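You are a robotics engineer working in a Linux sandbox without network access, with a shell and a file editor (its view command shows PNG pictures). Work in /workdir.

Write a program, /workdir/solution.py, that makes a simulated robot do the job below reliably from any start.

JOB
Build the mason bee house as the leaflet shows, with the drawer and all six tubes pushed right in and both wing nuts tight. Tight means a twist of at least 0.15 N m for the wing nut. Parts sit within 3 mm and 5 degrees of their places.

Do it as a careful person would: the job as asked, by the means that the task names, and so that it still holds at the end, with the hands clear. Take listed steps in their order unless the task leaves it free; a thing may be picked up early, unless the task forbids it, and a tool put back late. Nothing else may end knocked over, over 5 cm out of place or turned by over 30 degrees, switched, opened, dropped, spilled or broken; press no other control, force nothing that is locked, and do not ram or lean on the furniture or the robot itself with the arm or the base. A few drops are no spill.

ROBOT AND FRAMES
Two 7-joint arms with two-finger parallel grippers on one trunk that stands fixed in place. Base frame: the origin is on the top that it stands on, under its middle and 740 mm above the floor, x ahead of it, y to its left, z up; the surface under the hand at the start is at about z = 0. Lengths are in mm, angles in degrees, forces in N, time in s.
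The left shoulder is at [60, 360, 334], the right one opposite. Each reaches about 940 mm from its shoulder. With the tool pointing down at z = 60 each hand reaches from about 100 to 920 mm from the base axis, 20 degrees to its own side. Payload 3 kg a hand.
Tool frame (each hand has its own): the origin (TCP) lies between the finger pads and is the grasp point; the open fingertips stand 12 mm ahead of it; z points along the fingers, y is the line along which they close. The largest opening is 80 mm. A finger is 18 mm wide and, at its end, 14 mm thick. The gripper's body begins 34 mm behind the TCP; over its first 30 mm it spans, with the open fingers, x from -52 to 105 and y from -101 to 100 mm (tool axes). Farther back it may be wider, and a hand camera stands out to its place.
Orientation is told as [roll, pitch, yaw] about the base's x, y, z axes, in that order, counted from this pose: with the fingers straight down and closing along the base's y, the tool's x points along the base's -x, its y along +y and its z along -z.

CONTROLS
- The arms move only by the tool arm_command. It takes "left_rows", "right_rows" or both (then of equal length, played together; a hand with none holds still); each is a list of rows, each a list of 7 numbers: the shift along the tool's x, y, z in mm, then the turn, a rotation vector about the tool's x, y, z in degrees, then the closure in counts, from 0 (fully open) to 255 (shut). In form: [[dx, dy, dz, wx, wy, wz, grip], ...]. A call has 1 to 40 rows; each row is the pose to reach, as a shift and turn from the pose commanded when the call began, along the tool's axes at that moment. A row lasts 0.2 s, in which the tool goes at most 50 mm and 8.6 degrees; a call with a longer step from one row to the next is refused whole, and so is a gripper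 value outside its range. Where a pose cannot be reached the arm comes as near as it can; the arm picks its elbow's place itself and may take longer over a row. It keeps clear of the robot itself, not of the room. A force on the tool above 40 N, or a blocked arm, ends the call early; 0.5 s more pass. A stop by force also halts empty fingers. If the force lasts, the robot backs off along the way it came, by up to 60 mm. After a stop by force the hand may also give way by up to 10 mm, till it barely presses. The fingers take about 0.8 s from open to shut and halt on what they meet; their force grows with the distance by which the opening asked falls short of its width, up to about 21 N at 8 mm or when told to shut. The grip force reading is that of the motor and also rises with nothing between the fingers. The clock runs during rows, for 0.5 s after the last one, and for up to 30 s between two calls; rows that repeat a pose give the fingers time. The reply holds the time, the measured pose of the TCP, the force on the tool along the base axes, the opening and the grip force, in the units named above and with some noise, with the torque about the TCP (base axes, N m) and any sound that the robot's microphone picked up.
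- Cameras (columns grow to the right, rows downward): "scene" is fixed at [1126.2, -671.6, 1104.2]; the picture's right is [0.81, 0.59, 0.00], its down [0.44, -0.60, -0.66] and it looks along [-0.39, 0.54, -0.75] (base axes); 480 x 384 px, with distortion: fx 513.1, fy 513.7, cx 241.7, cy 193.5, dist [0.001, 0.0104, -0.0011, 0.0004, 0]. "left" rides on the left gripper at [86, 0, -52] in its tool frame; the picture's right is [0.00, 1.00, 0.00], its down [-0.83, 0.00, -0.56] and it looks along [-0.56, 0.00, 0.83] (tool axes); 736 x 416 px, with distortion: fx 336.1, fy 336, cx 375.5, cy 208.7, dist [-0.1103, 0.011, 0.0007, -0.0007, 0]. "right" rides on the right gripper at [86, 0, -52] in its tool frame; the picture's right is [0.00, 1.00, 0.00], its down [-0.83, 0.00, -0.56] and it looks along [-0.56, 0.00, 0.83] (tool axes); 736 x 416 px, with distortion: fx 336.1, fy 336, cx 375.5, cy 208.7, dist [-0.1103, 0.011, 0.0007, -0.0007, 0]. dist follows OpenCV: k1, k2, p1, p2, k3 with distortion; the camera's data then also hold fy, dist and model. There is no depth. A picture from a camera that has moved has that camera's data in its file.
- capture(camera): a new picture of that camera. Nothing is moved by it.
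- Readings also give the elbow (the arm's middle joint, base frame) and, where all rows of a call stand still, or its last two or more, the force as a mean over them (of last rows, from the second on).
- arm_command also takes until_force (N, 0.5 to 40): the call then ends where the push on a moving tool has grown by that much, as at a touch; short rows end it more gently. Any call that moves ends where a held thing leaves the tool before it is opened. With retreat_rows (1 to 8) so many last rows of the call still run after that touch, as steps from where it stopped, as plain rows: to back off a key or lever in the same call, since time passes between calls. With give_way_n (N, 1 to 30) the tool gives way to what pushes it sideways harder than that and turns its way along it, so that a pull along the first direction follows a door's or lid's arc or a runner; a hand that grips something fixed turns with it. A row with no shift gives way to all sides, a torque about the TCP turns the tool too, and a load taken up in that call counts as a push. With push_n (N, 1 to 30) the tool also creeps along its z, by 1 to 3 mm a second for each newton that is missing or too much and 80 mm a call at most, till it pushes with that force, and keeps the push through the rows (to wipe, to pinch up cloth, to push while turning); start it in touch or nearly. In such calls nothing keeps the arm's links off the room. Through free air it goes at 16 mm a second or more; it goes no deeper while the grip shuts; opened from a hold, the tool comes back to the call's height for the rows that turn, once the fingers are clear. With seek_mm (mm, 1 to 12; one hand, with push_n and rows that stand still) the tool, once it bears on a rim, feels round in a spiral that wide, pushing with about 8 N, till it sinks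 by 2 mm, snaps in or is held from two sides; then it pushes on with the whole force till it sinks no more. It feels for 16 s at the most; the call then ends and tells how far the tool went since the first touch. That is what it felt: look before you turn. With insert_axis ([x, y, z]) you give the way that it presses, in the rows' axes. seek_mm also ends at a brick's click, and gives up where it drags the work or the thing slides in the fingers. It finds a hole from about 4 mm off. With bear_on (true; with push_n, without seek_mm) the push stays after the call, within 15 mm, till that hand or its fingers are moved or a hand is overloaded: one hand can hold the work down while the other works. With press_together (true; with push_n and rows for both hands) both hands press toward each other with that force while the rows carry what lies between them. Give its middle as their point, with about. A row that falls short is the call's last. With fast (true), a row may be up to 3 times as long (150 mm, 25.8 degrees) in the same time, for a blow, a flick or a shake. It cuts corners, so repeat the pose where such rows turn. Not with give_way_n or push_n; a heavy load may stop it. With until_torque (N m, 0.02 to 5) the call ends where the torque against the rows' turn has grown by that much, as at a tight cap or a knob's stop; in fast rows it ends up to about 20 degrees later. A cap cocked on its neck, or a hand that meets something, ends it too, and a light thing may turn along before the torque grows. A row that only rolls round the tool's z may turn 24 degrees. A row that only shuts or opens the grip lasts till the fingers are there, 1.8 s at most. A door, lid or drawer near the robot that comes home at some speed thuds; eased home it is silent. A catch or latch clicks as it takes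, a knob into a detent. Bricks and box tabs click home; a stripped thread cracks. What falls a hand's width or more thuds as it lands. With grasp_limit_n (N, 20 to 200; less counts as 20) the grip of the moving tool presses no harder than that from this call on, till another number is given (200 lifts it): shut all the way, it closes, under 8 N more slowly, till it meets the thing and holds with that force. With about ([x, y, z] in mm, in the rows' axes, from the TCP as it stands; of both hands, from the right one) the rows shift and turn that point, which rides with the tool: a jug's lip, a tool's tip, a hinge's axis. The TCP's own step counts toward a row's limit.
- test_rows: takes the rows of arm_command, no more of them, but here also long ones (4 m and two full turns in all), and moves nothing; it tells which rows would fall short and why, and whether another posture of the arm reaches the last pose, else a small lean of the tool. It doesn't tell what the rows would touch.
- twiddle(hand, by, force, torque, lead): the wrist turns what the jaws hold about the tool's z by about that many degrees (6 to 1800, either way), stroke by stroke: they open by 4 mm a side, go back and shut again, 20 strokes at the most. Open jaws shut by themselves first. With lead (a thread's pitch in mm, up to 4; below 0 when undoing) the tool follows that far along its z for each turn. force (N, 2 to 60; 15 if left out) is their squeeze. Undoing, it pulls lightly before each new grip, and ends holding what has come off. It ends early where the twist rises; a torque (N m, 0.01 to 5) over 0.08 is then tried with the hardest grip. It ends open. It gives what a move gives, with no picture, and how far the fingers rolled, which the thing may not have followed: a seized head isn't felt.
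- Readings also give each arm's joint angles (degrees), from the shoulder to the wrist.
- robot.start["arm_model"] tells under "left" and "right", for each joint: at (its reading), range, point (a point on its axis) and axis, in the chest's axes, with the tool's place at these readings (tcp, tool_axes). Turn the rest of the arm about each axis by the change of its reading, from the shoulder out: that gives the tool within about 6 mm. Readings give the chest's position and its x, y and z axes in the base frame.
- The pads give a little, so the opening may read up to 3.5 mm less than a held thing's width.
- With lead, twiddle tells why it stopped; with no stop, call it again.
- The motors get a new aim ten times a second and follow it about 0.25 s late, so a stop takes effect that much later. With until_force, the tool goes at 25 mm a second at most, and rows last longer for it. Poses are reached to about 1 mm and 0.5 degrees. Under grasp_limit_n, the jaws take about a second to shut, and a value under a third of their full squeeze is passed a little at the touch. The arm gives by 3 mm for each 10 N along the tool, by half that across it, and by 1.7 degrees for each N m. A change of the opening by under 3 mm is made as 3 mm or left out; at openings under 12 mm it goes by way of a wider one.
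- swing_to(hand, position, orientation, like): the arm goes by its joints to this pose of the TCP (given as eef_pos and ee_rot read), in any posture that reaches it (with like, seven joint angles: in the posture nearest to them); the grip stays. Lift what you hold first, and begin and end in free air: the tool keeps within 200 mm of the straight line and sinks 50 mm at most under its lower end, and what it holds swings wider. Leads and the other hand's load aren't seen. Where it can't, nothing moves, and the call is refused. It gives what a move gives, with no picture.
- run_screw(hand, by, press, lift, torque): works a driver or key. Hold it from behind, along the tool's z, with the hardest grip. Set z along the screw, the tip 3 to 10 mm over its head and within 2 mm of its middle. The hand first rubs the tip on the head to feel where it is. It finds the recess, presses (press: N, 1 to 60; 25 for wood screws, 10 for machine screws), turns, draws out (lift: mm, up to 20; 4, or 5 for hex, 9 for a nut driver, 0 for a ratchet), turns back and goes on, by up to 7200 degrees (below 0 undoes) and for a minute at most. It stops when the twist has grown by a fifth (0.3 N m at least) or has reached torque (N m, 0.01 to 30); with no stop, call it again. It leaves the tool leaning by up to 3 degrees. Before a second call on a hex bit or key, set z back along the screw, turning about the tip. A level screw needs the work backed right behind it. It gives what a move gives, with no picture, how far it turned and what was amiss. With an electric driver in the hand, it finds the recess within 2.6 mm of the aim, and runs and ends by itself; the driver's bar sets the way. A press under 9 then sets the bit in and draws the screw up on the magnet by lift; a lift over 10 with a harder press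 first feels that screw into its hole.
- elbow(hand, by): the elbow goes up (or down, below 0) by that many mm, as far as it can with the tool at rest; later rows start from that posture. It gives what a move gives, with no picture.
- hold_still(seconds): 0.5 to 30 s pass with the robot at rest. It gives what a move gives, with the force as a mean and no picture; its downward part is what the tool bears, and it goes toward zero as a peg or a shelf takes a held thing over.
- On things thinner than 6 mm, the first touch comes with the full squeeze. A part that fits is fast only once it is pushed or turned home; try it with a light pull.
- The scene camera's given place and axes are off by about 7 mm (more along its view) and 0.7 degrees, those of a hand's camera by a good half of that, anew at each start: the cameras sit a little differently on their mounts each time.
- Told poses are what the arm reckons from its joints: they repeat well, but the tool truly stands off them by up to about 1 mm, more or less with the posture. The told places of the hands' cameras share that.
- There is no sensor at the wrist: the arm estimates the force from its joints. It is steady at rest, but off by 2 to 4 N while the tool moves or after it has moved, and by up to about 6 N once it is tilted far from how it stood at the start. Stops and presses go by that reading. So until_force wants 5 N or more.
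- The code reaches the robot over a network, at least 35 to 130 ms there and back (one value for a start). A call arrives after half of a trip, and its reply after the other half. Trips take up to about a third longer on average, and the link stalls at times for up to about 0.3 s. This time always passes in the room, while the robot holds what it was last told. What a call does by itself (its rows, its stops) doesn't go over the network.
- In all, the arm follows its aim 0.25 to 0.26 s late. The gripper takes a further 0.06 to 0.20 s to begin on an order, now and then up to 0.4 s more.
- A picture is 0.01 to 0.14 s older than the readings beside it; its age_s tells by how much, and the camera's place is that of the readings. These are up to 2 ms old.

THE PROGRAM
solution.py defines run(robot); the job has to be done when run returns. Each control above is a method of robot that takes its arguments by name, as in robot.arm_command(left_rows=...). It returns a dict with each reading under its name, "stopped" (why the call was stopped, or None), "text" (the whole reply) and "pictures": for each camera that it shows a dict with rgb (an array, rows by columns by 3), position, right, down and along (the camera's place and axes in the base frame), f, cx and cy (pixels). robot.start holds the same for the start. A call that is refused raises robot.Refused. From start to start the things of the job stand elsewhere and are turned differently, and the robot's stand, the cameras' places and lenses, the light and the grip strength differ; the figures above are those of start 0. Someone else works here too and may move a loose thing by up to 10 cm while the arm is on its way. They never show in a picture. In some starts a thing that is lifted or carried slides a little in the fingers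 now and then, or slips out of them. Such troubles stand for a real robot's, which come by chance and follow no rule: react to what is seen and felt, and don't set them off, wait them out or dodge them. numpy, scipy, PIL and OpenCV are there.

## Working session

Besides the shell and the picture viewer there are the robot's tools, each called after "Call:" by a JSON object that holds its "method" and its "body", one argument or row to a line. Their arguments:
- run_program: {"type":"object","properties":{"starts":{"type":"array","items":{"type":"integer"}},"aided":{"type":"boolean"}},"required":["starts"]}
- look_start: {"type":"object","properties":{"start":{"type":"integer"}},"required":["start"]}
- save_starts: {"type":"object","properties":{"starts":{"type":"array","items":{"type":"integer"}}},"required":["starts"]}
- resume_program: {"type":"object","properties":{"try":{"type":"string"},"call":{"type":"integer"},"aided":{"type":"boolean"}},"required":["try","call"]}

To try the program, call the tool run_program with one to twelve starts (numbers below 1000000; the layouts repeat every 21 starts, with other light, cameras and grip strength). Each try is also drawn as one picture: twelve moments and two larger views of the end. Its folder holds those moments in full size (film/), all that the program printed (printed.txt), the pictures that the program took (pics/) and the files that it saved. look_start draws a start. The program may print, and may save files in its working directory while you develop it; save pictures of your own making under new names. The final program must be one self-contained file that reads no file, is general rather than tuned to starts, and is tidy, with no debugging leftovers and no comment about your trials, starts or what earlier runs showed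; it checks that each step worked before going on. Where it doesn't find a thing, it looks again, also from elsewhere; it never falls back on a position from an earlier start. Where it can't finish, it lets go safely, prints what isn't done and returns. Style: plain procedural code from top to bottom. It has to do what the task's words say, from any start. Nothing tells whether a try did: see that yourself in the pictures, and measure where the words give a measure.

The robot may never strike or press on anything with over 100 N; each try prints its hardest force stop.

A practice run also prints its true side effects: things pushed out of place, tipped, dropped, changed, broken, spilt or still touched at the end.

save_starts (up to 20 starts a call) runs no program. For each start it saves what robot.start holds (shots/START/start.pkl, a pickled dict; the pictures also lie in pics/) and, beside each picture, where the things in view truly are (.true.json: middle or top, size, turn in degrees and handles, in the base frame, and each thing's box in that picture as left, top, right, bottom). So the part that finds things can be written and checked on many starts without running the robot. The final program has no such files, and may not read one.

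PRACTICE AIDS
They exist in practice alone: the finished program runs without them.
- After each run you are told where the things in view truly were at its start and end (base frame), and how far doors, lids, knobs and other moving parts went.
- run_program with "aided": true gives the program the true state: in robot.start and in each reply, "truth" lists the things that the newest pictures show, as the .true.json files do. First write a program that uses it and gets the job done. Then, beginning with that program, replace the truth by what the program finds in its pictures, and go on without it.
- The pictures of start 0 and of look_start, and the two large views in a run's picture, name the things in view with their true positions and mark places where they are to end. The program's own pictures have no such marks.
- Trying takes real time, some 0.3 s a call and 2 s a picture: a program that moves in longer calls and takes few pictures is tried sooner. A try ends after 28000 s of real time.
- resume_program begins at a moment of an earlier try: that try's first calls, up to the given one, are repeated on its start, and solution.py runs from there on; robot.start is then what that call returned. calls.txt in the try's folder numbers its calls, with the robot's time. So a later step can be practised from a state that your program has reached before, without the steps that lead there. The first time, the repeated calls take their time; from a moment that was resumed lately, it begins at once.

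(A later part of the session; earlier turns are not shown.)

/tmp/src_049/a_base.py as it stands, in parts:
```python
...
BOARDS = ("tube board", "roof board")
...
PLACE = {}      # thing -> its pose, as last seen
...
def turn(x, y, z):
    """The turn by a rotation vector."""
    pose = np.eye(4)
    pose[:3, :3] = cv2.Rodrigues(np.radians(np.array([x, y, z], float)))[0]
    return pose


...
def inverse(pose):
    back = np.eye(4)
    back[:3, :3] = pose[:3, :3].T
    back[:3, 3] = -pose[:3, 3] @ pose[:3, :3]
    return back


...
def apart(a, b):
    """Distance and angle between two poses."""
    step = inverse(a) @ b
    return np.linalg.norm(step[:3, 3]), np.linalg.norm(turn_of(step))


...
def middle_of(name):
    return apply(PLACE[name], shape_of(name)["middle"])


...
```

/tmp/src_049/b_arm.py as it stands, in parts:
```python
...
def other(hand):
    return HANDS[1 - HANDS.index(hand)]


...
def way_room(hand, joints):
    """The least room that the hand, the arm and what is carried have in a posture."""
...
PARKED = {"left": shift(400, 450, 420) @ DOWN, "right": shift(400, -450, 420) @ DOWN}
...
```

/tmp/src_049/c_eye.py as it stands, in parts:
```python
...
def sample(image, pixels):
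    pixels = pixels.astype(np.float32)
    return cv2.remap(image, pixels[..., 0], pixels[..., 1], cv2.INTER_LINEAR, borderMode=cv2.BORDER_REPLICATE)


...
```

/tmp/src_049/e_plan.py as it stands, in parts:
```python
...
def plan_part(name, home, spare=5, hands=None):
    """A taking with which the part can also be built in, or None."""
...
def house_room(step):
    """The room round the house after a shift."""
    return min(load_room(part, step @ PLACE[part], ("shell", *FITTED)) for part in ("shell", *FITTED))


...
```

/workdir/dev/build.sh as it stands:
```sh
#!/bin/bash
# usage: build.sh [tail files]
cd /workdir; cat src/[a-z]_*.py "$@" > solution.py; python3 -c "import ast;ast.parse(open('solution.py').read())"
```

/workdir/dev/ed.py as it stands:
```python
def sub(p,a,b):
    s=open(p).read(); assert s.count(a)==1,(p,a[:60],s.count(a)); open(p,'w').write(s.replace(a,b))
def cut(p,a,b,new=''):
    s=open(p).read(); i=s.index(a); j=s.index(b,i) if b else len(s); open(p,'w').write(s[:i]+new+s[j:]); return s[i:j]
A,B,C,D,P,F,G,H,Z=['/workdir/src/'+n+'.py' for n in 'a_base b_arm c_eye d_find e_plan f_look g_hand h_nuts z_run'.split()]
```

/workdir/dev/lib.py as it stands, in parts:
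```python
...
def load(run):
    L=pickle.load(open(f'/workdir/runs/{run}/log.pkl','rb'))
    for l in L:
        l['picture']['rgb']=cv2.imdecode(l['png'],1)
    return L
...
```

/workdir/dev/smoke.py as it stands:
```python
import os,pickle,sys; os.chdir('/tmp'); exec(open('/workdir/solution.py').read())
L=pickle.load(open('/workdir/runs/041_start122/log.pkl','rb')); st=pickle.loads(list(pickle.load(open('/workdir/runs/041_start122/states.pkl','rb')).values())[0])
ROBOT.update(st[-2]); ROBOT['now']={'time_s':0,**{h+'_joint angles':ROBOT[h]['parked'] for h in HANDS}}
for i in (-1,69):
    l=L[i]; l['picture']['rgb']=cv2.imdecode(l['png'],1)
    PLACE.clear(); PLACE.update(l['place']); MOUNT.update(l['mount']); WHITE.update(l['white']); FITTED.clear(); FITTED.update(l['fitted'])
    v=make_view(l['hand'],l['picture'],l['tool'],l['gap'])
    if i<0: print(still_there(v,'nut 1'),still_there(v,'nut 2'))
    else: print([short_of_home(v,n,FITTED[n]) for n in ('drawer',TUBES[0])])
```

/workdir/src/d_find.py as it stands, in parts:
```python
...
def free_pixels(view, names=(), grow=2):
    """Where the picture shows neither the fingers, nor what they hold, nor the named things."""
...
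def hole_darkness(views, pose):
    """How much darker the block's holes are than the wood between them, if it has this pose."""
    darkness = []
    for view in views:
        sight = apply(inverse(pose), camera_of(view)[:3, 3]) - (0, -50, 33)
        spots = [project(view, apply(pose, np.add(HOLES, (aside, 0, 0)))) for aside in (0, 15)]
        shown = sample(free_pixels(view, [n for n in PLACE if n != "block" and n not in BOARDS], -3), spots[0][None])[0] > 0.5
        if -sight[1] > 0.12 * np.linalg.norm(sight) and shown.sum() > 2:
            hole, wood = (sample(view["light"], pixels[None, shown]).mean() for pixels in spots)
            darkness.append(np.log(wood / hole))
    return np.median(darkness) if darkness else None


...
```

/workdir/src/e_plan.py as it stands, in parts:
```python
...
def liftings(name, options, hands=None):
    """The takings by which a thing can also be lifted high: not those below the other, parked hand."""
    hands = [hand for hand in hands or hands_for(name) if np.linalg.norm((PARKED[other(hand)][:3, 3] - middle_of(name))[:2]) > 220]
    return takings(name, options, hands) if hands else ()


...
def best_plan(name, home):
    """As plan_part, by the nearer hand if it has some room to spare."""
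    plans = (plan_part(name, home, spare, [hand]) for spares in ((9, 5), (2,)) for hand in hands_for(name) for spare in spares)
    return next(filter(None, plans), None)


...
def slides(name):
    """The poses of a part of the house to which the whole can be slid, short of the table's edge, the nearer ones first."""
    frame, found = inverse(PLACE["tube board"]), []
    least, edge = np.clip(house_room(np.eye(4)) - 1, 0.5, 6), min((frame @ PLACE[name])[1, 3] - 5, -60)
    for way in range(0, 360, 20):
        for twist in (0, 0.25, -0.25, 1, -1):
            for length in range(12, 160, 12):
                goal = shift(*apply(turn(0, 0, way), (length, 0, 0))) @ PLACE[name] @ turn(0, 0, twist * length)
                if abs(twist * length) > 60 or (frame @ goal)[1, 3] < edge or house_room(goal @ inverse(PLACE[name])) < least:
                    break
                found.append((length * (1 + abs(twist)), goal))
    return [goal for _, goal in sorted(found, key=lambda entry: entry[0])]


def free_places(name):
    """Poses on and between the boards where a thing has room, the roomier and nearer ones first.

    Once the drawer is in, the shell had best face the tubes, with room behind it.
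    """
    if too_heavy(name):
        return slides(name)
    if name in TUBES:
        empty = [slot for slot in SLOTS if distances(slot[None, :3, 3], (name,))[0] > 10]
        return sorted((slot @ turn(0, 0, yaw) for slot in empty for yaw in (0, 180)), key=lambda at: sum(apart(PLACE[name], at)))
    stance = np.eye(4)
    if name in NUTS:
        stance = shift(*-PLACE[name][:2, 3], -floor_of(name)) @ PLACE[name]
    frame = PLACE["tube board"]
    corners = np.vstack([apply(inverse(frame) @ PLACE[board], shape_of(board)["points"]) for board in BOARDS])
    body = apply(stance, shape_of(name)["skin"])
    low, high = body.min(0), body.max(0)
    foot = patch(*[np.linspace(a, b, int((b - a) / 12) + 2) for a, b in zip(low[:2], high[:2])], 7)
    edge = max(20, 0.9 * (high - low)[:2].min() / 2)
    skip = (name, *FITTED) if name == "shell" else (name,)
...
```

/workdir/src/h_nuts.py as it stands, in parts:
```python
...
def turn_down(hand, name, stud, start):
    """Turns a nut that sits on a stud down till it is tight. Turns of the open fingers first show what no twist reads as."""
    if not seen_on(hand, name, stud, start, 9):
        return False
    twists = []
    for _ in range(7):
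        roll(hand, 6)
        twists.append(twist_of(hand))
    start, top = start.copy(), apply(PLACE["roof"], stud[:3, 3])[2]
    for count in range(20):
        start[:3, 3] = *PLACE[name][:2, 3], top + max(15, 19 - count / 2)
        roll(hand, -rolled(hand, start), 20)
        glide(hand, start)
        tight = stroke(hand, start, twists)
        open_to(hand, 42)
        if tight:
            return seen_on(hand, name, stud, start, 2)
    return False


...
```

```bash
cd /workdir && cat src/a_base.py src/b_arm.py
```

```text
"""Builds the mason bee house: drawer, nest block, six tubes, bird guard, roof and two wing nuts.

Things are found in the hand cameras' pictures by fitting edge models of them. Lengths are in mm,
angles in degrees, and poses are 4 x 4 matrices in the base frame unless said otherwise.
"""
from itertools import islice

import cv2
import numpy as np
from scipy.spatial.transform import Rotation

HANDS = ("left", "right")
TUBES = tuple(f"tube {i}" for i in range(1, 7))
NUTS = ("nut 1", "nut 2")
PARTS = ("drawer", "block", *TUBES, "guard", "roof", *NUTS)
BOARDS = ("tube board", "roof board")

ROBOT = {}      # the robot, its arm models and its newest readings
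GRIP = {}       # hand -> closure last asked for
MOUNT = {}      # hand -> correction of its camera's pose on the gripper
WHITE = {}      # hand -> the tint in which its camera shows the table
PLACE = {}      # thing -> its pose, as last seen
HELD = {}       # hand -> (thing, its pose in the tool frame)
TAKEN = {}      # hand -> its pose when it took its load, the opening it came with, and the load's pose
FITTED = {}     # part that is built in -> its pose in the shell's frame
SLOTS = []      # the poses of tubes in their rack
HOLDING = set()     # the hands that hold the house still
BLOCKED = []        # hands and poses that they didn't get to during the present step


# ---------------------------------------------------------------- poses

def shift(x, y, z):
    pose = np.eye(4)
    pose[:3, 3] = x, y, z
    return pose


def turn(x, y, z):
    """The turn by a rotation vector."""
    pose = np.eye(4)
    pose[:3, :3] = cv2.Rodrigues(np.radians(np.array([x, y, z], float)))[0]
    return pose


def flat(x, y, z, yaw):
    return shift(x, y, z) @ turn(0, 0, yaw)


def inverse(pose):
    back = np.eye(4)
    back[:3, :3] = pose[:3, :3].T
    back[:3, 3] = -pose[:3, 3] @ pose[:3, :3]
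    return back


def apply(pose, points):
    return np.asarray(points, float) @ pose[:3, :3].T + pose[:3, 3]


def turn_of(pose):
    return np.degrees(cv2.Rodrigues(np.ascontiguousarray(pose[:3, :3]))[0].ravel())


def yaw_of(pose):
    return np.degrees(np.arctan2(pose[1, 0], pose[0, 0]))


def lean_of(pose):
    return np.degrees(np.arccos(np.clip(pose[2, 2], -1, 1)))


def wrap(angle):
    return (angle + 180) % 360 - 180


def apart(a, b):
    """Distance and angle between two poses."""
    step = inverse(a) @ b
    return np.linalg.norm(step[:3, 3]), np.linalg.norm(turn_of(step))


def between(a, b, share):
    step = inverse(a) @ b
    return a @ shift(*step[:3, 3] * share) @ turn(*turn_of(step) * share)


def raised(pose, by):
    return shift(0, 0, by) @ pose


DOWN = turn(0, 180, 0)


def aimed(heading, lean):
    """The tool's turn with its camera on the heading's side and the fingers leaning that way from straight down."""
    return turn(0, 0, heading + 180) @ turn(0, lean, 0) @ DOWN


# ---------------------------------------------------------------- the things' shapes
# Each stands on z = 0 with its front toward -y. A box is (x0, x1, y0, y1, z0, z1), a ring is
# (middle, axis, radius), a rod is (middle, axis, radius, half length, radii of bores), and a plate is (outline, half thickness).

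def mirrored(boxes):
    return boxes + [(-b[1], -b[0], *b[2:]) for b in boxes]


def in_boxes(points, boxes):
    return ((points[:, None] > boxes[:, :, 0]) & (points[:, None] < boxes[:, :, 1])).all(2).any(1)


def box_edges(boxes, step):
    """Points on the edges of a body made of boxes, and the edges' directions."""
    points, ways = [np.zeros((0, 3))], [np.zeros((0, 3))]
    for box in boxes:
        for axis in range(3):
            u, v = (axis + 1) % 3, (axis + 2) % 3
            length = box[axis, 1] - box[axis, 0] - 2
            count = int(length // step)
            for corner in np.ndindex(2, 2):
                edge = np.zeros((count, 3))
                edge[:, axis] = box[axis, 0] + 1 + (np.arange(count) + 0.5) * length / max(count, 1)
                edge[:, u], edge[:, v] = box[u, corner[0]], box[v, corner[1]]
                solid = sum(in_boxes(edge + a * np.eye(3)[u] + b * np.eye(3)[v], boxes).astype(int)
                            for a in (-0.2, 0.2) for b in (-0.2, 0.2))
                points.append(edge[solid % 2 == 1])
                ways.append(np.tile(np.eye(3)[axis], (len(points[-1]), 1)))
    return np.vstack(points), np.vstack(ways)


def ring_edges(middle, axis, radius, count=16):
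    angle = np.arange(count) * 2 * np.pi / count
    u, v = np.eye(3)[(axis + 1) % 3], np.eye(3)[(axis + 2) % 3]
    out = np.outer(np.cos(angle), u) + np.outer(np.sin(angle), v)
    return np.array(middle) + radius * out, np.cross(np.eye(3)[axis], out)


def line_edges(corners, step):
    corners = np.array(corners, float)
    points, ways = [], []
    for a, b in zip(corners, corners[1:]):
        length = np.linalg.norm(b - a)
        count = max(1, int(length // step))
        points.append(a + np.outer((np.arange(count) + 0.5) / count, b - a))
        ways.append(np.tile((b - a) / length, (count, 1)))
    return np.vstack(points), np.vstack(ways)


def skin(boxes, step):
    """Points all over the faces of boxes."""
    points = []
    for box in np.array(boxes, float).reshape(-1, 3, 2):
        grid = np.meshgrid(*[np.linspace(a, b, int(np.ceil((b - a) / step)) + 1) for a, b in box])
        grid = np.stack(grid, -1).reshape(-1, 3)
        points.append(grid[((grid == box[:, 0]) | (grid == box[:, 1])).any(1)])
    return np.vstack(points)


def shape(boxes=(), rings=(), rods=(), lines=(), plates=(), bulk=(), core=(), step=4):
    """Boxes, rings, rods, lines and plates give a thing's edges. Boxes and core hide them; boxes and bulk take up room."""
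    boxes = np.array(boxes, float).reshape(-1, 3, 2)
    solid = np.vstack([boxes, np.array(bulk, float).reshape(-1, 3, 2)])
    edges = [box_edges(boxes, step)] + [ring_edges(*r) for r in rings] + [line_edges(c, step) for c in lines]
    low, high = solid[:, :, 0].min(0), solid[:, :, 1].max(0)
    return {"boxes": boxes, "solid": solid, "core": np.vstack([boxes, np.array(core, float).reshape(-1, 3, 2)]),
            "rods": rods, "plates": [(*line_edges(c, step), half) for c, half in plates],
            "low": low, "high": high, "middle": (low + high) / 2,
            "points": np.vstack([e[0] for e in edges]), "ways": np.vstack([e[1] for e in edges]),
            "skin": skin(solid, 15)}


HOLES = [(x, -50, z) for z in (18, 48) for x in (-34, 0, 34)]
WING = [(6.5, 0, 2.4), (12, 0, 3.8), (16, 0, 11), (16.7, 0, 13.4), (15.4, 0, 16), (12.8, 0, 17), (10.3, 0, 15.6),
        (6.2, 0, 9.5)]
PAD = [((9, 49.15, -5), (9, 49.15, 8)), ((9, 42.5, 9.25), (9, 48, 9.25)),
       ((6, 47.4, -6.5), (-5, 47.4, -6.5)), ((-6.75, 42, -6.5), (-6.75, 46.5, -6.5))]
SHAPES = {
    "pads": shape(lines=[np.multiply(line, (1, side, 1)) for line in PAD for side in (-1, 1)],
                  bulk=[(-9, 9, -49, 49, -7, 9)], step=0.6),
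    "shell": shape(
        boxes=[(-75, 75, 70.5, 82.5, 0, 135), (-61.2, 61.2, -82.5, 70.5, 0, 11.5), (-61.2, 61.2, -82.5, 70.5, 40, 47.5),
               (-61.2, 61.2, -38, -32.2, 47.5, 52.5)]
        + mirrored([(67.2, 75, -82.5, 70.5, 0, 135), (61.2, 67.2, -82.5, 70.5, 0, 47.5),
                    (61.2, 67.2, -82.5, -75.5, 47.5, 135), (61.2, 67.2, -68, 70.5, 47.5, 135)]),
        bulk=mirrored([(65, 71, -9, -3, 135, 156)])),
    "drawer": shape(
        boxes=[(-59.7, 59.7, -30, -23, 0, 25.6), (-59.7, 59.7, 43.2, 48.4, 0, 23.8), (-54.6, 54.6, -23, 43.2, 0, 4),
               (-7, 7, -48.5, -30, 6.5, 19.5)] + mirrored([(54.6, 59.7, -23, 43.2, 0, 23.8)]), step=3),
    "block": shape(boxes=[(-59.8, 59.8, -50, 50, 0, 66), (-8.9, 8.9, -34.3, 34.3, 66, 83.2)],
                   rings=[(hole, 1, 6.85) for hole in HOLES], step=3),
    "tube": shape(rods=[((0, 0, 0), 1, 6.5, 60, ())], bulk=[(-6.5, 6.5, -60, 60, -6.5, 6.5)]),
    "guard": shape(boxes=[(-66, 66, -3, 3, 0, 9), (-66, 66, -3, 3, 78, 87)] + mirrored([(57, 66, -3, 3, 9, 78)]),
                   lines=[np.linspace((x, -2, z), (x, 2, z), 13) for x in (-66, 66) for z in (0, 87)], step=3),
    "roof": shape(boxes=[(-90, 90, -95, 95, 0, 10), (-10, 10, -95, 95, 10, 25.5)],
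                  rings=[((x, 0, 10), 2, 4) for x in (-68, 68)]),
    "nut": shape(rods=[((0, 0, 4.6), 2, 6.8, 4.6, (3.2,))],
                 plates=[(WING, 1.7), ([(-x, y, z) for x, y, z in WING[::-1]], 1.7)],
                 bulk=[(-7, 7, -7, 7, 0, 9.2), (-16.7, 16.7, -2, 2, 3, 17)], step=1.2,
                 core=[(-a, a, -b, b, 0, 9.2) for a, b in ((6.3, 2.5), (4.8, 4.8), (2.5, 6.3))]
                 + mirrored([(x, x + 5, -1.7, 1.7, z, z + 5.5) for x, z in ((7, 4), (8.7, 7.5), (10.6, 10.4))])),
    "stud": shape(rods=[((0, 0, 5), 2, 3, 5, ())], bulk=[(-3, 3, -3, 3, 0, 10)], step=1),
    "stand": shape(bulk=mirrored([(33, 57, -11, 11, 0, 18)])),
    "rack": shape(bulk=[(-96, 96, -128, -124, 8, 22), (-96, 96, -52, -48, 8, 22)]),
    "tube board": shape(boxes=[(-105, 105, -155, 155, 0, 7.5)], step=6),
    "roof board": shape(boxes=[(-120, 120, -160, 160, 0, 7.5)], step=6),
    "leaflet": shape(lines=[[(-200, 0, z), (200, 0, z)] for z in (0, 99, 190)]
                     + [[(68, 0, 14), (132, 0, 14), (132, 0, 85), (68, 0, 85), (68, 0, 14)]],
                     bulk=[(-212, 212, 0, 60, 0, 302)], step=6),
}


def kind_of(name):
    return name.rstrip("0123456789 ")


def shape_of(name):
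    return SHAPES[kind_of(name)]


def middle_of(name):
    return apply(PLACE[name], shape_of(name)["middle"])


def levelled(name):
    """A thing's pose, made level on the table or a board, with its middle left in place."""
    x, y, _ = shape_of(name)["middle"]
    return flat(*middle_of(name)[:2], 8 * (PLACE[name][2, 3] > 4), yaw_of(PLACE[name])) @ shift(-x, -y, 0)


def finger_boxes(gap):
    """The two fingers in the tool frame, as steps from the tips to the gripper's body."""
    steps = [(9, 0, 13.5, -6, 12), (10, 0, 19, -13, -6), (10, 5, 24, -20, -13), (11, 6, 28, -34, -20)]
    boxes = [(-w, w, gap / 2 + a, gap / 2 + b, z0, z1) for w, a, b, z0, z1 in steps]
    return np.array(boxes + [(b[0], b[1], -b[3], -b[2], b[4], b[5]) for b in boxes], float).reshape(-1, 3, 2)


HAND_SKIN = np.vstack([
    skin([(-19, 19, -102, 102, -108, -34), (-55, -19, -18, 18, -84, -44), (-25, 25, -98, 98, -152, -112)], 11),
    apply(shift(92, 0, -65) @ turn(0, -34, 0), skin([(-14, 14, -15, 15, -13, 13)], 10)),
    line_edges([(25, 0, -88), (80, 0, -68)], 8)[0]])


# ---------------------------------------------------------------- reach and clearance

def tool_of(hand):
    now = ROBOT["now"]
    pose = shift(*now[hand + "_eef_pos"])
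    pose[:3, :3] = Rotation.from_euler("xyz", now[hand + "_ee_rot"], degrees=True).as_matrix()
    return pose @ DOWN


def joints_of(hand):
    return np.array(ROBOT["now"][hand + "_joint angles"])


def gap_of(hand):
    return ROBOT["now"][hand + "_finger_gap"]


def read_arm(start, hand):
    model = start["arm_model"][hand]
    chest = shift(*start["chest position"])
    chest[:3, :3] = np.array(start["chest axes"]).T
    tool = shift(*model["tcp"])
    tool[:3, :3] = Rotation.from_matrix(np.array(model["tool_axes"]).T).as_matrix()
    axes = np.array(model["axis"]) @ chest[:3, :3].T
    return {"at": np.array(model["at"]), "range": np.array(model["range"]), "tool": chest @ tool,
            "points": apply(chest, model["point"]), "axes": axes / np.linalg.norm(axes, axis=1)[:, None]}


def forward(hand, joints):
    """The tool's pose, and a point and the axis of each joint."""
    arm = ROBOT[hand]
    spin, move = np.eye(3), np.zeros(3)
    points, axes = np.zeros((7, 3)), np.zeros((7, 3))
    for i, angle in enumerate(np.radians(joints - arm["at"])):
        points[i], axes[i] = spin @ arm["points"][i] + move, spin @ arm["axes"][i]
        spin = spin @ cv2.Rodrigues(arm["axes"][i] * angle)[0]
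        move = points[i] - spin @ arm["points"][i]
    pose = shift(*move)
    pose[:3, :3] = spin
    return pose @ arm["tool"], points, axes


def first_guess(hand, pose):
    """The start's posture, with the shoulder and the last joint turned toward the pose."""
    arm = ROBOT[hand]
    joints = arm["at"].copy()
    have, want = arm["tool"][:3, 3] - arm["points"][0], apply(pose, (0, 0, -200)) - arm["points"][0]
    joints[0] += arm["axes"][0][2] * wrap(np.degrees(np.arctan2(want[1], want[0]) - np.arctan2(have[1], have[0])))
    tool, _, axes = forward(hand, joints)
    step = inverse(tool) @ pose
    twist = np.degrees(np.arctan2(step[1, 0] - step[0, 1], step[0, 0] + step[1, 1]))
    joints[6] += twist * np.sign(axes[6] @ tool[:3, 2])
    return joints


def solve(hand, pose, seed=None, spare=5):
    """Joint angles that reach the pose and keep off their limits, or None. With a seed, those next to it."""
    limits = ROBOT[hand]["range"] + [spare, -spare]
    limits[3] = 30 + 2 * spare, limits[3, 1] + 0.7 * spare
    joints = first_guess(hand, pose) if seed is None else seed.copy()
    for round_ in range(40):
        if seed is None:
            joints[6] = limits[6].mean() + wrap(joints[6] - limits[6].mean())
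        tool, points, axes = forward(hand, joints)
        error = np.r_[(pose[:3, 3] - tool[:3, 3]) / 300, np.radians(turn_of(pose @ inverse(tool)))]
        size = np.linalg.norm(error)
        if size < 0.001 and (seed is not None or round_ > 5):
            return joints if ((joints >= limits[:, 0]) & (joints <= limits[:, 1])).all() else None
        if round_ > 16 and size > 0.04:
            break
        slope = np.vstack([np.cross(axes, tool[:3, 3] - points).T / 300, axes.T])
        undo = slope.T @ np.linalg.inv(slope @ slope.T + 0.001 * np.eye(6))
        step = undo @ error * min(1, 0.5 / max(size, 1e-9))
        if seed is None and round_ < 8:
            wish = np.radians(np.clip(joints, limits[:, 0] + 20, limits[:, 1] - 20) - joints)
            wish[2] -= np.radians(joints[2])
            step += 0.7 * (wish - undo @ (slope @ wish))
        joints = joints + np.degrees(step) * min(1, 0.6 / max(np.abs(step).max(), 1e-9))
    return None


def arm_balls(hand, joints):
    """Balls that cover the wrist and the forearm with the bulge on its one side, and their radii."""
    tool, points, axes = forward(hand, joints)
    head = apply(tool, [(0, 0, -140), (0, 0, -190), (0, 0, -235)])
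    link = [(head[2] + points[4]) / 2] + [points[4] + (points[3] - points[4]) * s for s in np.linspace(0, 1, 7)]
    bulge = [link[1] + 75 * axes[5], link[2] + 60 * axes[5]]
    return np.vstack([head, link, bulge]), np.array([50, 52, 55, 62] + [78] * 7 + [53] * 2, float)


def body_balls(hand, joints):
    """Balls that cover a whole arm with its hand, and their radii."""
    tool, points, _ = forward(hand, joints)
    balls, radii = arm_balls(hand, joints)
    palm = apply(tool, [(0, -70, -70), (0, 0, -70), (0, 70, -70), (90, 0, -65), (0, 0, -10)])
    upper = [points[0] + (points[2] - points[0]) * s for s in (0, 0.5, 1)]
    post = [points[0] - (0, 0, down) for down in (100, 200, 300)]
    return np.vstack([balls, palm, upper, post]), np.r_[radii, 55, 58, 55, 28, 45, 105, 85, 85, 80, 75, 85]


def distances(points, skip=()):
    """How far each point is from the nearest thing that stands about, up to 120 mm."""
    nearest = np.full(len(points), 120.0)
    for name, pose in PLACE.items():
        if name in skip:
            continue
        model = shape_of(name)
        local = apply(inverse(pose), points)
        close = (np.maximum(model["low"] - local, local - model["high"]).max(1) < nearest).nonzero()[0]
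        if len(close):
            out = np.maximum(model["solid"][:, :, 0] - local[close, None], local[close, None] - model["solid"][:, :, 1])
            nearest[close] = np.minimum(nearest[close], np.linalg.norm(np.maximum(out, 0), axis=2).min(1))
    return nearest


def hand_room(pose, gap, touch=()):
    """The room round the gripper. The fingers need a third as much, and none from the things named in touch."""
    body, fingers = apply(pose, HAND_SKIN), apply(pose, skin(finger_boxes(gap), 10))
    return min(distances(body).min(), body[:, 2].min(), 3 * distances(fingers, touch).min(), 3 * fingers[:, 2].min())


def arm_room(hand, joints, other_joints):
    """The room between this arm and the things, the table, the trunk and the other arm."""
    balls, radii = arm_balls(hand, joints)
    mine, my_radii = body_balls(hand, joints)
    others, their_radii = body_balls(other(hand), other_joints)
    spans = np.linalg.norm(mine[:, None] - others, axis=2) - my_radii[:, None] - their_radii
    trunk = np.linalg.norm(mine[:, :2], axis=1) - my_radii - 55
    return min((np.minimum(distances(balls), balls[:, 2]) - radii).min(), spans.min(), trunk.min())


def load_room(name, pose, touch=()):
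    return distances(apply(pose, shape_of(name)["skin"]), (name, *touch)).min()


def other(hand):
    return HANDS[1 - HANDS.index(hand)]


def busy(hand):
    return hand in HELD or hand in HOLDING


def passable(hand, poses, gap, touch=(), spare=5, room=3, other_joints=None):
    """Whether the arm can pass through some poses, with so many degrees to spare in its joints."""
    if other_joints is None:
        other_joints = joints_of(other(hand)) if busy(other(hand)) else ROBOT[other(hand)]["parked"]
    if any(who == hand and np.less(apart(pose, missed), (30, 8)).all() for who, missed in BLOCKED for pose in poses):
        return False
    if any(hand_room(pose, gap, touch) < room for pose in poses[::-1]):
        return False
    joints = None
    for pose in poses:
        joints = solve(hand, pose, joints, spare)
        if joints is None or arm_room(hand, joints, other_joints) < spare:
            return False
    return True


# ---------------------------------------------------------------- moving

def order(control, **arguments):
    """Calls a control, keeps its readings, and tells whether it ran to its end. A refusal gives None."""
    try:
        ROBOT["now"] = getattr(ROBOT["robot"], control)(**arguments)
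    except ROBOT["robot"].Refused:
        return None
    return not ROBOT["now"]["stopped"]


def play(hand, poses, **options):
    base = tool_of(hand)
    count = 40 if max(apart(base, pose)[1] for pose in poses) < 150 else 18
    for first in range(0, len(poses), count):
        steps = [inverse(base) @ pose for pose in poses[first:first + count]]
        rows = [[*map(float, np.r_[step[:3, 3], turn_of(step)]), GRIP[hand]] for step in steps]
        if not order("arm_command", **{hand + "_rows": rows}, **options):
            return False
        base = base @ steps[-1]
    return True


def eased(count):
    """Shares of a way that begin and end at half speed."""
    steps = np.minimum(np.minimum(np.arange(count) + 1, count - np.arange(count)), 2)
    return np.cumsum(steps) / steps.sum()


def glide(hand, goal, step=30, **options):
    """Goes straight to a pose, by so many mm a row at most."""
    start = tool_of(hand)
    length, angle = apart(start, goal)
    rows = max(length / step, angle / 7, 0.1)
    return play(hand, [between(start, goal, s) for s in eased(int(np.ceil(rows)) + (rows > 0.5))], **options)


def settle(hand, goal, step=10):
    """Goes to a pose in free air and takes out what is left of the arm's lag."""
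    for _ in range(3):
        length, angle = apart(tool_of(hand), goal)
        if length < 0.2 and angle < 0.15:
            break
        if not glide(hand, goal, step):
            return False
        order("hold_still", seconds=0.5)
    return True


def open_to(hand, gap):
    GRIP[hand] = int(round(255 * (1 - gap / 80)))
    order("arm_command", **{hand + "_rows": [[0, 0, 0, 0, 0, 0, GRIP[hand]]]})


def way_room(hand, joints):
    """The least room that the hand, the arm and what is carried have in a posture."""
    tool = forward(hand, joints)[0]
    room = min(hand_room(tool, gap_of(hand)), arm_room(hand, joints, joints_of(other(hand))) + 15)
    if hand in HELD:
        name, grasp = HELD[hand]
        points = apply(tool @ grasp, shape_of(name)["skin"])
        room = min(room, distances(points).min(), points[:, 2].min())
    return room


def follow(hand, start, goal, joints):
    """The joint angles along a straight way, or None if the arm can't follow it."""
    length, angle = apart(start, goal)
    stops = []
    for share in np.linspace(0, 1, int(max(length / 15, angle / 7)) + 2):
        joints = solve(hand, between(start, goal, share), joints, spare=1)
        if joints is None:
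            return None
        stops.append(joints)
    return stops


def swing(hand, pose, joints):
    angles = Rotation.from_matrix((pose @ inverse(DOWN))[:3, :3]).as_euler("xyz", degrees=True)
    done = order("swing_to", hand=hand, position=pose[:3, 3].tolist(), orientation=angles.tolist(), like=joints.tolist())
    if done is not None:
        return done
    start = joints_of(hand)
    count = int(np.abs(joints - start).sum() / 6) + 3
    return play(hand, [forward(hand, start + (joints - start) * s)[0] for s in eased(count)]) and glide(hand, pose)


def rise(hand, pose, joints, height, need):
    """The pose and the joint angles that the hand gets to by going straight up, to a height at the most."""
    while pose[2, 3] < height - 5:
        above = raised(pose, min(25, height - pose[2, 3]))
        higher = solve(hand, above, joints, spare=1)
        if higher is None or way_room(hand, higher) < need:
            break
        pose, joints = above, higher
    return pose, joints


def roomy(hand, stops, least, gain):
    """Whether the arm has room in a row of postures. Next to its ends less will do."""
    ramp = np.arange(len(stops)) * gain - 4
    needs = np.minimum(np.minimum(way_room(hand, stops[0]) + ramp, way_room(hand, stops[-1]) + ramp[::-1]), 25)
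    return all(way_room(hand, stops[i]) >= max(needs[i], least) for i in np.argsort(np.arange(len(stops)) % 4))


def escape(hand, pose, joints):
    """A pose next to a cramped one that has more room and a straight way to it, and its joint angles."""
    best, now = (pose, joints), way_room(hand, joints)
    ways = [-pose[:3, 2]] + [apply(turn(0, 0, angle), (1, 0, up)) for angle in range(0, 360, 45) for up in (0, 1)]
    for way in ways if now < 25 else ():
        goal = shift(*50 * way / np.linalg.norm(way)) @ pose
        stops = follow(hand, pose, goal, joints)
        if stops and min(way_room(hand, stop) for stop in stops) > now - 2 and way_room(hand, stops[-1]) > way_room(hand, best[1]):
            best = goal, stops[-1]
    return best


def route(hand, start, now, goal, joints, asides):
    """A clear way between two poses with their joint angles, or None: straight if it can be, else up, round and down.

    Each leg is a pose, with the joint angles to swing to or None for a straight leg. A tube may droop, so it goes high.
    """
    need = min(20, way_room(hand, now) - 2, way_room(hand, joints) - 2)
    high = hand in HELD and HELD[hand][0] in TUBES
    stops = follow(hand, start, goal, now)
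    if stops and (len(stops) < 8 or not high and np.abs(stops[-1] - joints).max() < 12) and roomy(hand, stops, need, 1.5):
        return [(goal, None)]
    ends = [(*rise(hand, start, now, height, need), *rise(hand, goal, joints, height, need))
            for height in ((240, 280, 340, 400, 180) if high else (0, 130, 180, 230, 280, 340, 400))]
    limits = ROBOT[hand]["range"] + [4, -4]
    for aside in asides:
        for arch in (0, 12, 25, 40):
            detour = np.array([aside, -arch, 0, -arch / 2, 0, 1.5 * arch, 0])
            for first, a, last, b in ends:
                vias = [np.clip(via + detour, *limits.T) for via in (a, b) if detour.any()]
                legs = sorted(zip([a] + vias, vias + [b]), key=lambda leg: np.abs(leg[0] - leg[1]).max())
                if (min(way_room(hand, a), way_room(hand, b)) >= (10 if vias else 25)
                        and all(roomy(hand, np.linspace(p, q, int(np.abs(q - p).max() / 4) + 3), 8, 0.7) for p, q in legs)):
                    return ([(first, None)] * (first is not start) + [(forward(hand, via)[0], via) for via in vias]
                            + [(last, b)] + [(goal, None)] * (last is not goal))
    return None


def way_to(hand, goal):
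    """The legs of a clear way to a pose, if need be out of a cramped spot and into one. None if there is no way."""
    joints = solve(hand, goal, spare=2)
    if joints is None or arm_room(hand, joints, joints_of(other(hand))) < -4:
        return None
    legs = route(hand, tool_of(hand), joints_of(hand), goal, joints, (0,))
    if legs is None:
        first, last = escape(hand, tool_of(hand), joints_of(hand)), escape(hand, goal, joints)
        legs = route(hand, *first, *last, (0, -20, 20, -40))
        legs = legs and [(first[0], None), *legs] + [(goal, None)] * (last[0] is not goal)
    return legs


def go(hand, pose, joints):
    return glide(hand, pose) if joints is None else swing(hand, pose, joints)


def travel(hand, goal, alone=True):
    """Takes the hand to a pose by a clear way, and tells whether it got there. If it works alone, the other makes way.

    An empty hand that meets something goes back to where it was free.
    """
    if alone and not busy(other(hand)):
        park(other(hand))
    for leg in way_to(hand, goal) or ():
        back = tool_of(hand), None if leg[1] is None else joints_of(hand)
        if not go(hand, *leg):
            if hand in HELD:
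                return False
            go(hand, *back)
            break
    return arrived(hand, goal)


def arrived(hand, goal, slack=6):
    """Whether the hand is at a pose. If not, the pose is shunned in this step, till the hand gets there after all."""
    there = all(np.less(apart(tool_of(hand), goal), (slack, 4)))
    BLOCKED[:] = [(who, missed) for who, missed in BLOCKED if who != hand or np.greater(apart(goal, missed), (8, 4)).any()]
    if not there:
        BLOCKED.append((hand, goal))
    return there


PARKED = {"left": shift(400, 450, 420) @ DOWN, "right": shift(400, -450, 420) @ DOWN}


def park(hand):
    return apart(tool_of(hand), PARKED[hand])[0] < 10 or travel(hand, PARKED[hand], alone=False)
```

```bash
cd /workdir && cat src/c_eye.py
```

```text
# ---------------------------------------------------------------- pictures and edge fitting

CAMERA = shift(86, 0, -52)
CAMERA[:3, :3] = np.array([[0, 1, 0], [-0.8265, 0, -0.5629], [-0.5629, 0, 0.8265]]).T


def look(hand):
    """A picture of the hand's camera, with all that is needed to measure in it."""
    order("hold_still", seconds=0.5)
    picture = ROBOT["robot"].capture(camera=hand)["pictures"][hand]
    return make_view(hand, picture, tool_of(hand), gap_of(hand))


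def make_view(hand, picture, tool, gap):
    light = cv2.GaussianBlur(np.sqrt(picture["rgb"].astype(np.float32) + 10), (0, 0), 0.8)
    tint = 2 * np.log(light[..., [0, 2]] / light[..., [1]])
    return {"hand": hand, "tool": tool, "gap": gap, "light": light, "tint": tint, "fields": {},
            "focus": np.array([picture["f"], picture["fy"]]), "centre": np.array([picture["cx"], picture["cy"]]),
            "dist": np.array(picture["dist"])}


def hues_of(view):
    """The view without its light and shade, so that only changes of colour make edges."""
    return {**view, "light": np.exp(np.insert(view["tint"], 1, 0, axis=2) / 2), "fields": {}}


def edge_field(view, blur):
    """The direction of the picture's edges, as twice their angle, with even faint ones at full strength."""
    if blur not in view["fields"]:
        a, b = (cv2.Sobel(np.log(view["light"]), cv2.CV_32F, *axis) / 2 for axis in ((1, 0), (0, 1)))
        size = np.sqrt((a * a + b * b).sum(2)) + 1e-6
        doubled = np.dstack([(b * b - a * a).sum(2), -2 * (a * b).sum(2)])
        view["fields"][blur] = cv2.GaussianBlur(doubled * (np.minimum(size / 0.1, 1) / size ** 2)[..., None], (0, 0), blur)
    return view["fields"][blur]


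def camera_of(view):
    return view["tool"] @ CAMERA @ MOUNT[view["hand"]]


def project(view, points):
    """The pixels at which points show. Those behind the camera or far aside fall outside the picture."""
    local = apply(inverse(camera_of(view)), points)
    x, y = np.moveaxis(local[..., :2] / np.maximum(local[..., 2:], 1e-3), -1, 0)
    k1, k2, p1, p2, k3 = view["dist"]
    r = np.minimum(x * x + y * y, 3)
    scale = 1 + r * (k1 + r * (k2 + r * k3))
    bent = [x * scale + 2 * p1 * x * y + p2 * (r + 2 * x * x), y * scale + p1 * (r + 2 * y * y) + 2 * p2 * x * y]
    return np.clip(np.stack(bent, -1) * view["focus"] + view["centre"], -1e4, 1e4)


def sample(image, pixels):
    pixels = pixels.astype(np.float32)
    return cv2.remap(image, pixels[..., 0], pixels[..., 1], cv2.INTER_LINEAR, borderMode=cv2.BORDER_REPLICATE)


def in_picture(view, pixels, margin=4):
    return ((pixels > margin) & (pixels < np.array(view["light"].shape[1::-1]) - 1 - margin)).all(-1)


def hidden(points, eye, boxes, grow):
    """Which points the boxes hide from the eye."""
    way = eye - points
    way[np.abs(way) < 1e-9] = 1e-9
    a = (boxes[:, :, 0] - grow - points[:, None]) / way[:, None]
    b = (boxes[:, :, 1] + grow - points[:, None]) / way[:, None]
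    enter, leave = np.minimum(a, b).max(2), np.maximum(a, b).min(2)
    return ((enter < leave) & (leave > 0) & (enter < 1)).any(1)


def own_edges(model, eye):
    """The edge points and directions that a shape shows to an eye, in the shape's frame."""
    points, ways = [model["points"]], [model["ways"]]
    for middle, axis, radius, half, bores in model["rods"]:
        along, sight = np.eye(3)[axis], eye - middle
        out = sight - along * sight[axis]
        near = min(radius / np.linalg.norm(out), 1)
        out /= np.linalg.norm(out)
        for side in (-1, 1):
            rim = middle + radius * (near * out + side * np.sqrt(1 - near ** 2) * np.cross(along, out))
            flank = line_edges([rim - along * (half - 1), rim + along * (half - 1)], min(3, half / 3))
            ring, ring_ways = ring_edges(middle + side * half * along, axis, radius, 28)
            shown = ((ring - middle) @ out > near * radius) | (side * sight[axis] > half)
            points += [flank[0], ring[shown]]
            ways += [flank[1], ring_ways[shown]]
            for bore in bores if side * sight[axis] > half else ():
                ring, ring_ways = ring_edges(middle + side * half * along, axis, bore)
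                points.append(ring)
                ways.append(ring_ways)
    for outline, outline_ways, half in model["plates"]:
        rim = ((np.cross((0, 1, 0), outline_ways) * (eye - outline)).sum(1) > 0) & (abs(eye[1]) < np.linalg.norm(eye) / 4)
        for side in (-1, 1):
            shown = rim | (side * eye[1] > half)
            points.append(outline[shown] + (0, side * half, 0))
            ways.append(outline_ways[shown])
    points, ways = np.vstack(points), np.vstack(ways)
    shown = ~hidden(points, eye, model["core"], -0.15)
    return points[shown], ways[shown]


def shown_edges(view, name, pose):
    """The edge points and directions of a thing at a pose that neither the fingers nor other things hide.

    The shell comes with the parts that are built in.
    """
    eye = camera_of(view)[:3, 3]
    group = {name: pose, **{part: pose @ local for part, local in FITTED.items() if name == "shell"}}
    edges = []
    for owner, (part, at) in enumerate(group.items()):
        points, ways = own_edges(shape_of(part), apply(inverse(at), eye))
        edges.append(np.c_[apply(at, points), ways @ at[:3, :3].T, np.full(len(points), owner)])
    edges = np.vstack(edges)
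    edges = edges[in_picture(view, project(view, edges[:, :3]))]
    covers = [(view["tool"], finger_boxes(view["gap"]), 0.8, -1)] if name != "pads" else []
    covers += [(at, shape_of(n)["solid"], -0.4, owner) for owner, (n, at) in enumerate(group.items()) if len(group) > 1]
    covers += [(at, shape_of(n)["solid"], -0.4, -1) for n, at in PLACE.items() if n not in group and n not in BOARDS]
    covers += [(view["tool"] @ grasp, shape_of(n)["solid"], 0.5, -1) for hand, (n, grasp) in HELD.items()
               if n != name and hand == view["hand"]]
    for at, boxes, grow, owner in covers:
        back = inverse(at)
        edges = edges[(edges[:, 6] == owner) | ~hidden(apply(back, edges[:, :3]), apply(back, eye), boxes, grow)]
    return edges[:, :3], edges[:, 3:6]


def match_edges(view, name, pose, reach):
    """For each shown edge point: how far off the picture's edge lies, how strong it is, and that offset's slope."""
    points, ways = shown_edges(view, name, pose)
    pixels = project(view, points)
    along = project(view, points + ways) - pixels
    length = np.linalg.norm(along, axis=1)
    keep = length > 0.25
    if keep.sum() < 4:
        return np.zeros((0, 3)), np.zeros(0), np.zeros(0), np.zeros((0, 3))
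    points, pixels, along = points[keep], pixels[keep], along[keep] / length[keep, None]
    across = np.c_[-along[:, 1], along[:, 0]]
    steps = np.arange(-reach - 1.5, reach + 1.6, 0.5)
    cuts = pixels[:, None] + steps[:, None] * across[:, None]
    profile = sum(sample(view["light"], cuts + a * along[:, None]) for a in (-1.5, 0, 1.5))
    contrast = 2 * np.linalg.norm(profile[:, 2:] - profile[:, :-2], axis=2) / profile.mean((1, 2))[:, None]
    steps = steps[1:-1]
    peak = (contrast[:, 1:-1] >= contrast[:, 2:]) & (contrast[:, 1:-1] > contrast[:, :-2])
    merit = peak * np.sqrt(contrast[:, 1:-1]) * np.exp(-0.7 * (steps[1:-1] / reach) ** 2)
    best, row = merit.argmax(1) + 1, np.arange(len(points))
    a, b, c = contrast[row, best - 1], contrast[row, best], contrast[row, best + 1]
    offset = steps[best] + 0.5 * np.clip(0.5 * (a - c) / np.minimum(a - 2 * b + c, -1e-9), -1, 1)
    slope = np.stack([((project(view, points + 0.1 * e) - pixels) * across).sum(1) / 0.1 for e in np.eye(3)], 1)
    return points, offset, np.where(merit.max(1) > 0, b, 0), slope


def leverage(points, slope, pose):
    """How shifts and turns of a frame, along its own axes, move edge points across the picture."""
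    return np.hstack([slope @ pose[:3, :3], np.radians(np.cross(points - pose[:3, 3], slope)) @ pose[:3, :3]])


def adjust(views, poses, freedom, reaches, cameras=(), pads=False):
    """Moves things, and the named hands' cameras on their mounts, till their edges meet those in the pictures.

    freedom tells how far each of a thing's three shifts and three turns may be expected to be off.
    With pads, the borders of the fully open fingers' pads count too, which sets the cameras right at close range.
    """
    names, poses = list(poses), dict(poses)
    stiffness = 1 / np.r_[np.tile(freedom, len(names)), np.tile([4, 4, 7, 0.4, 0.4, 0.4], len(cameras))] ** 2
    total = np.zeros(len(stiffness))
    for reach in reaches:
        slopes, offsets, weights = [], [], []
        for view in views:
            for i, (name, pose) in enumerate([*poses.items()] + [("pads", view["tool"])] * pads):
                points, offset, contrast, slope = match_edges(view, name, pose, reach)
                rows = np.zeros((len(points), len(total)))
                if name in poses:
                    rows[:, 6 * i:6 * i + 6] = leverage(points, slope, pose @ shift(*shape_of(name)["middle"]))
                if view["hand"] in cameras:
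                    k = 6 * (len(names) + cameras.index(view["hand"]))
                    rows[:, k:k + 6] = -leverage(points, slope, camera_of(view))
                slopes.append(rows)
                offsets.append(offset)
                weights.append(np.clip((contrast - 0.02) / 0.13, 0, 1))
        slopes, offsets, weights = np.vstack(slopes), np.concatenate(offsets), np.concatenate(weights)
        step = np.zeros(len(total))
        for scale in np.geomspace(reach / 2, max(0.5, reach / 6), 5):
            trust = weights / (1 + ((offsets - slopes @ step) / scale) ** 2)
            step = np.linalg.solve(slopes.T @ (slopes * trust[:, None]) + np.diag(stiffness),
                                   slopes.T @ (trust * offsets) - stiffness * total)
        total += step
        moves = [shift(*s[:3]) @ turn(*s[3:]) for s in step.reshape(-1, 6)]
        for name, move in zip(names, moves):
            middle = shift(*shape_of(name)["middle"])
            poses[name] = poses[name] @ middle @ move @ inverse(middle)
        for hand, move in zip(cameras, moves[len(names):]):
            MOUNT[hand] = MOUNT[hand] @ move
    return poses


def agreement(views, name, pose):
    """The share of a thing's shown edge points that lie on an edge of the pictures; 0 if hardly any show."""
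    met = [(np.abs(offset) < 1.1) * np.clip(contrast / 0.08, 0, 1) * (contrast > 0.03)
           for _, offset, contrast, _ in (match_edges(view, name, pose, 3) for view in views)]
    met = np.concatenate(met)
    return met.mean() if len(met) > 25 else 0.0


STANDING = (10, 10, 0.3, 0.1, 0.1, 10)
LOOSE = (10, 10, 5, 5, 5, 10)
FREEDOM = {"shell": STANDING, "tube board": STANDING, "roof board": STANDING, "leaflet": (10, 10, 10, 1, 5, 5)}


def fit(views, name, pose, freedom=STANDING, reaches=(8, 5, 3, 2, 2)):
    pose = adjust(views, {name: pose}, freedom, reaches)[name]
    return pose, agreement(views, name, pose)


def alignment(view, points, ways, offsets, blur):
    """How well some edges run along those of the picture, for each of some shifts."""
    if len(points) < 25:
        return np.zeros(len(offsets))
    angles = 2 * np.arctan2(*(project(view, points + ways) - project(view, points)).T[::-1])
    pixels = project(view, points + offsets[:, None])
    met = (sample(edge_field(view, blur), pixels) * np.c_[np.cos(angles), np.sin(angles)]).sum(2)
    return (met * in_picture(view, pixels, 1)).mean(1)


def sweep(view, name, pose, count=4):
    """The poses, up to 24 mm and 8 degrees from a given one, at which a standing thing best suits a picture."""
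    points, ways = shown_edges(view, name, pose)
    if len(points) < 25:
        return []
    chosen = np.linspace(0, len(points) - 1, min(len(points), 160)).astype(int)
    middle, steps, yaws = points.mean(0), np.arange(-24, 24.1, 1.5), np.arange(-8, 8.1, 1)
    offsets = np.array([(x, y, 0) for x in steps for y in steps])
    turns = [flat(*middle, yaw) @ shift(*-middle) for yaw in yaws]
    scores = np.array([alignment(view, apply(turned, points[chosen]), ways[chosen] @ turned[:3, :3].T, offsets, 2)
                       for turned in turns])
    poses = []
    for _ in range(count):
        i, j = np.unravel_index(scores.argmax(), scores.shape)
        poses.append(shift(*offsets[j]) @ turns[i] @ pose)
        scores[max(i - 2, 0):i + 3, np.linalg.norm(offsets - offsets[j], axis=1) < 4] = -1
    return poses


def view_pose(turned, target, distance):
    """The tool's pose, turned like the one given, that has the target a little above the middle of its picture."""
    pose = turned.copy()
    pose[:3, 3] = target - turned[:3, :3] @ apply(CAMERA, (0, -0.12 * distance, distance))
    return pose
```

```bash
cd /workdir && cat > /tmp/e2.py <<'E'
exec(open('/workdir/dev/ed.py').read())
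sub(A,'''# Each stands on z = 0 with its front toward -y. A box is (x0, x1, y0, y1, z0, z1), a ring is
# (middle, axis, radius), a rod is (middle, axis, radius, half length, radii of bores), and a plate is (outline, half thickness).''',
'''# Each stands on z = 0 with its front toward -y. A box is (x0, x1, y0, y1, z0, z1), a ring is (middle, axis, radius),
# a rod is (middle, axis, radius, half length, radii of bores), and a plate is (outline, half thickness).''')
sub(B,'''        if stops and min(way_room(hand, stop) for stop in stops) > now - 2 and way_room(hand, stops[-1]) > way_room(hand, best[1]):
''','''        rooms = [way_room(hand, stop) for stop in stops or ()]
        if rooms and min(rooms) > now - 2 and rooms[-1] > way_room(hand, best[1]):
''')
sub(D,'''        shown = sample(free_pixels(view, [n for n in PLACE if n != "block" and n not in BOARDS], -3), spots[0][None])[0] > 0.5
''','''        mask = free_pixels(view, [n for n in PLACE if n != "block" and n not in BOARDS], -3)
        shown = sample(mask, spots[0][None])[0] > 0.5
''')
sub(P,'''    hands = [hand for hand in hands or hands_for(name) if np.linalg.norm((PARKED[other(hand)][:3, 3] - middle_of(name))[:2]) > 220]
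''','''    hands = [hand for hand in hands or hands_for(name)
             if np.linalg.norm((PARKED[other(hand)][:3, 3] - middle_of(name))[:2]) > 220]
''')
sub(P,'''    plans = (plan_part(name, home, spare, [hand]) for spares in ((9, 5), (2,)) for hand in hands_for(name) for spare in spares)
''','''    plans = (plan_part(name, home, spare, [hand])
             for spares in ((9, 5), (2,)) for hand in hands_for(name) for spare in spares)
''')
sub(P,'''                if abs(twist * length) > 60 or (frame @ goal)[1, 3] < edge or house_room(goal @ inverse(PLACE[name])) < least:
''','''                if (abs(twist * length) > 60 or (frame @ goal)[1, 3] < edge
                        or house_room(goal @ inverse(PLACE[name])) < least):
''')
sub(P,'''        return sorted((slot @ turn(0, 0, yaw) for slot in empty for yaw in (0, 180)), key=lambda at: sum(apart(PLACE[name], at)))
''','''        return sorted((slot @ turn(0, 0, yaw) for slot in empty for yaw in (0, 180)),
                      key=lambda at: sum(apart(PLACE[name], at)))
''')
sub(H,'''    """Turns a nut that sits on a stud down till it is tight. Turns of the open fingers first show what no twist reads as."""
''','''    """Turns a nut that sits on a stud down till it is tight.

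    Some turns of the open fingers first show how the torque reads without a load.
    """
''')
E
python /tmp/e2.py; awk 'length>124 {print FILENAME":"FNR": "length}' src/*.py; dev/build.sh dev/hooks.py dev/main.py; python dev/smoke.py 2>&1 | tail -3; echo 049_start193 > dev/resume.txt; sed -n '648,660p' runs/049_start193/calls.txt | cut -c1-160
```

```text
short_of_home(drawer) = 0.1 c0
short_of_home(tube 1) = -0.7 c0
[np.float64(0.07897818562042147), np.float64(-0.7499999999999716)]
648 889.3 s arm_command
649 890.7 s arm_command
650 892.7 s arm_command
651 895.1 s arm_command
652 899.5 s swing_to
653 901.4 s arm_command
654 902.8 s arm_command
655 907.4 s arm_command
656 908.4 s hold_still
657 908.5 s capture
658 915.1 s swing_to
659 916.2 s hold_still
660 916.2 s capture
```

Call:
{"method": "resume_program", "body": {
  "try": "049_start193",
  "call": 654
}}

```text
start 193: the program ran to its end; ended at 1674 s after 447 calls; force stops 0; side effects: none; picture: runs/050_start193/film.png
truly, at the start (base frame, mm): bee house shell middle [522.0, 69.0, 78.0], turned 96.0 degrees; cocoon drawer middle [649.0, 275.0, 21.0], turned 90.0 degrees; nest block middle [397.0, -260.0, 50.0], turned -66.0 degrees; nest tube middle [633.0, -255.0, 22.0], turned 90.0 degrees; nest tube middle [633.0, -223.0, 22.0], turned 90.0 degrees; nest tube middle [633.0, -191.0, 22.0], turned 90.0 degrees; nest tube middle [633.0, -159.0, 22.0], turned 90.0 degrees; nest tube middle [633.0, -127.0, 22.0], turned 90.0 degrees; nest tube middle [633.0, -95.0, 22.0], turned 90.0 degrees; bird guard middle [595.0, 410.0, 52.0], turned -180.0 degrees; bee house roof middle [484.0, 285.0, 22.0], turned 90.0 degrees; wing nut middle [500.0, -105.0, 16.0], turned 90.0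 degrees; wing nut middle [443.0, -112.0, 15.0], turned -124.0 degrees; nest tube board middle [545.0, -175.0, 11.0], turned 90.0 degrees; bee roof board middle [545.0, 310.0, 13.0], turned 90.0 degrees
truly, at the end (base frame, mm): bee house shell middle [537.0, 44.0, 78.0], turned 0.0 degrees; cocoon drawer middle [536.0, -8.0, 25.0], turned 0.0 degrees; nest block middle [537.0, 65.0, 90.0], turned 0.0 degrees; nest tube middle [503.0, 51.0, 65.0], turned 1.0 degrees; nest tube middle [537.0, 51.0, 65.0], turned 0.0 degrees; nest tube middle [571.0, 51.0, 65.0], turned 0.0 degrees; nest tube middle [503.0, 51.0, 95.0], turned 0.0 degrees; nest tube middle [536.0, 51.0, 95.0], turned 0.0 degrees; bird guard middle [536.0, -26.0, 92.0], turned -180.0 degrees; bee house roof middle [537.0, 40.0, 150.0], turned 0.0 degrees; wing nut middle [605.0, 39.0, 155.0], turned 134.0 degrees; wing nut middle [469.0, 39.0, 155.0], turned 144.0 degrees; kitchen scale middle [280.0, 800.0, 169.0], turned -90.0 degrees
built. cpu 69
```

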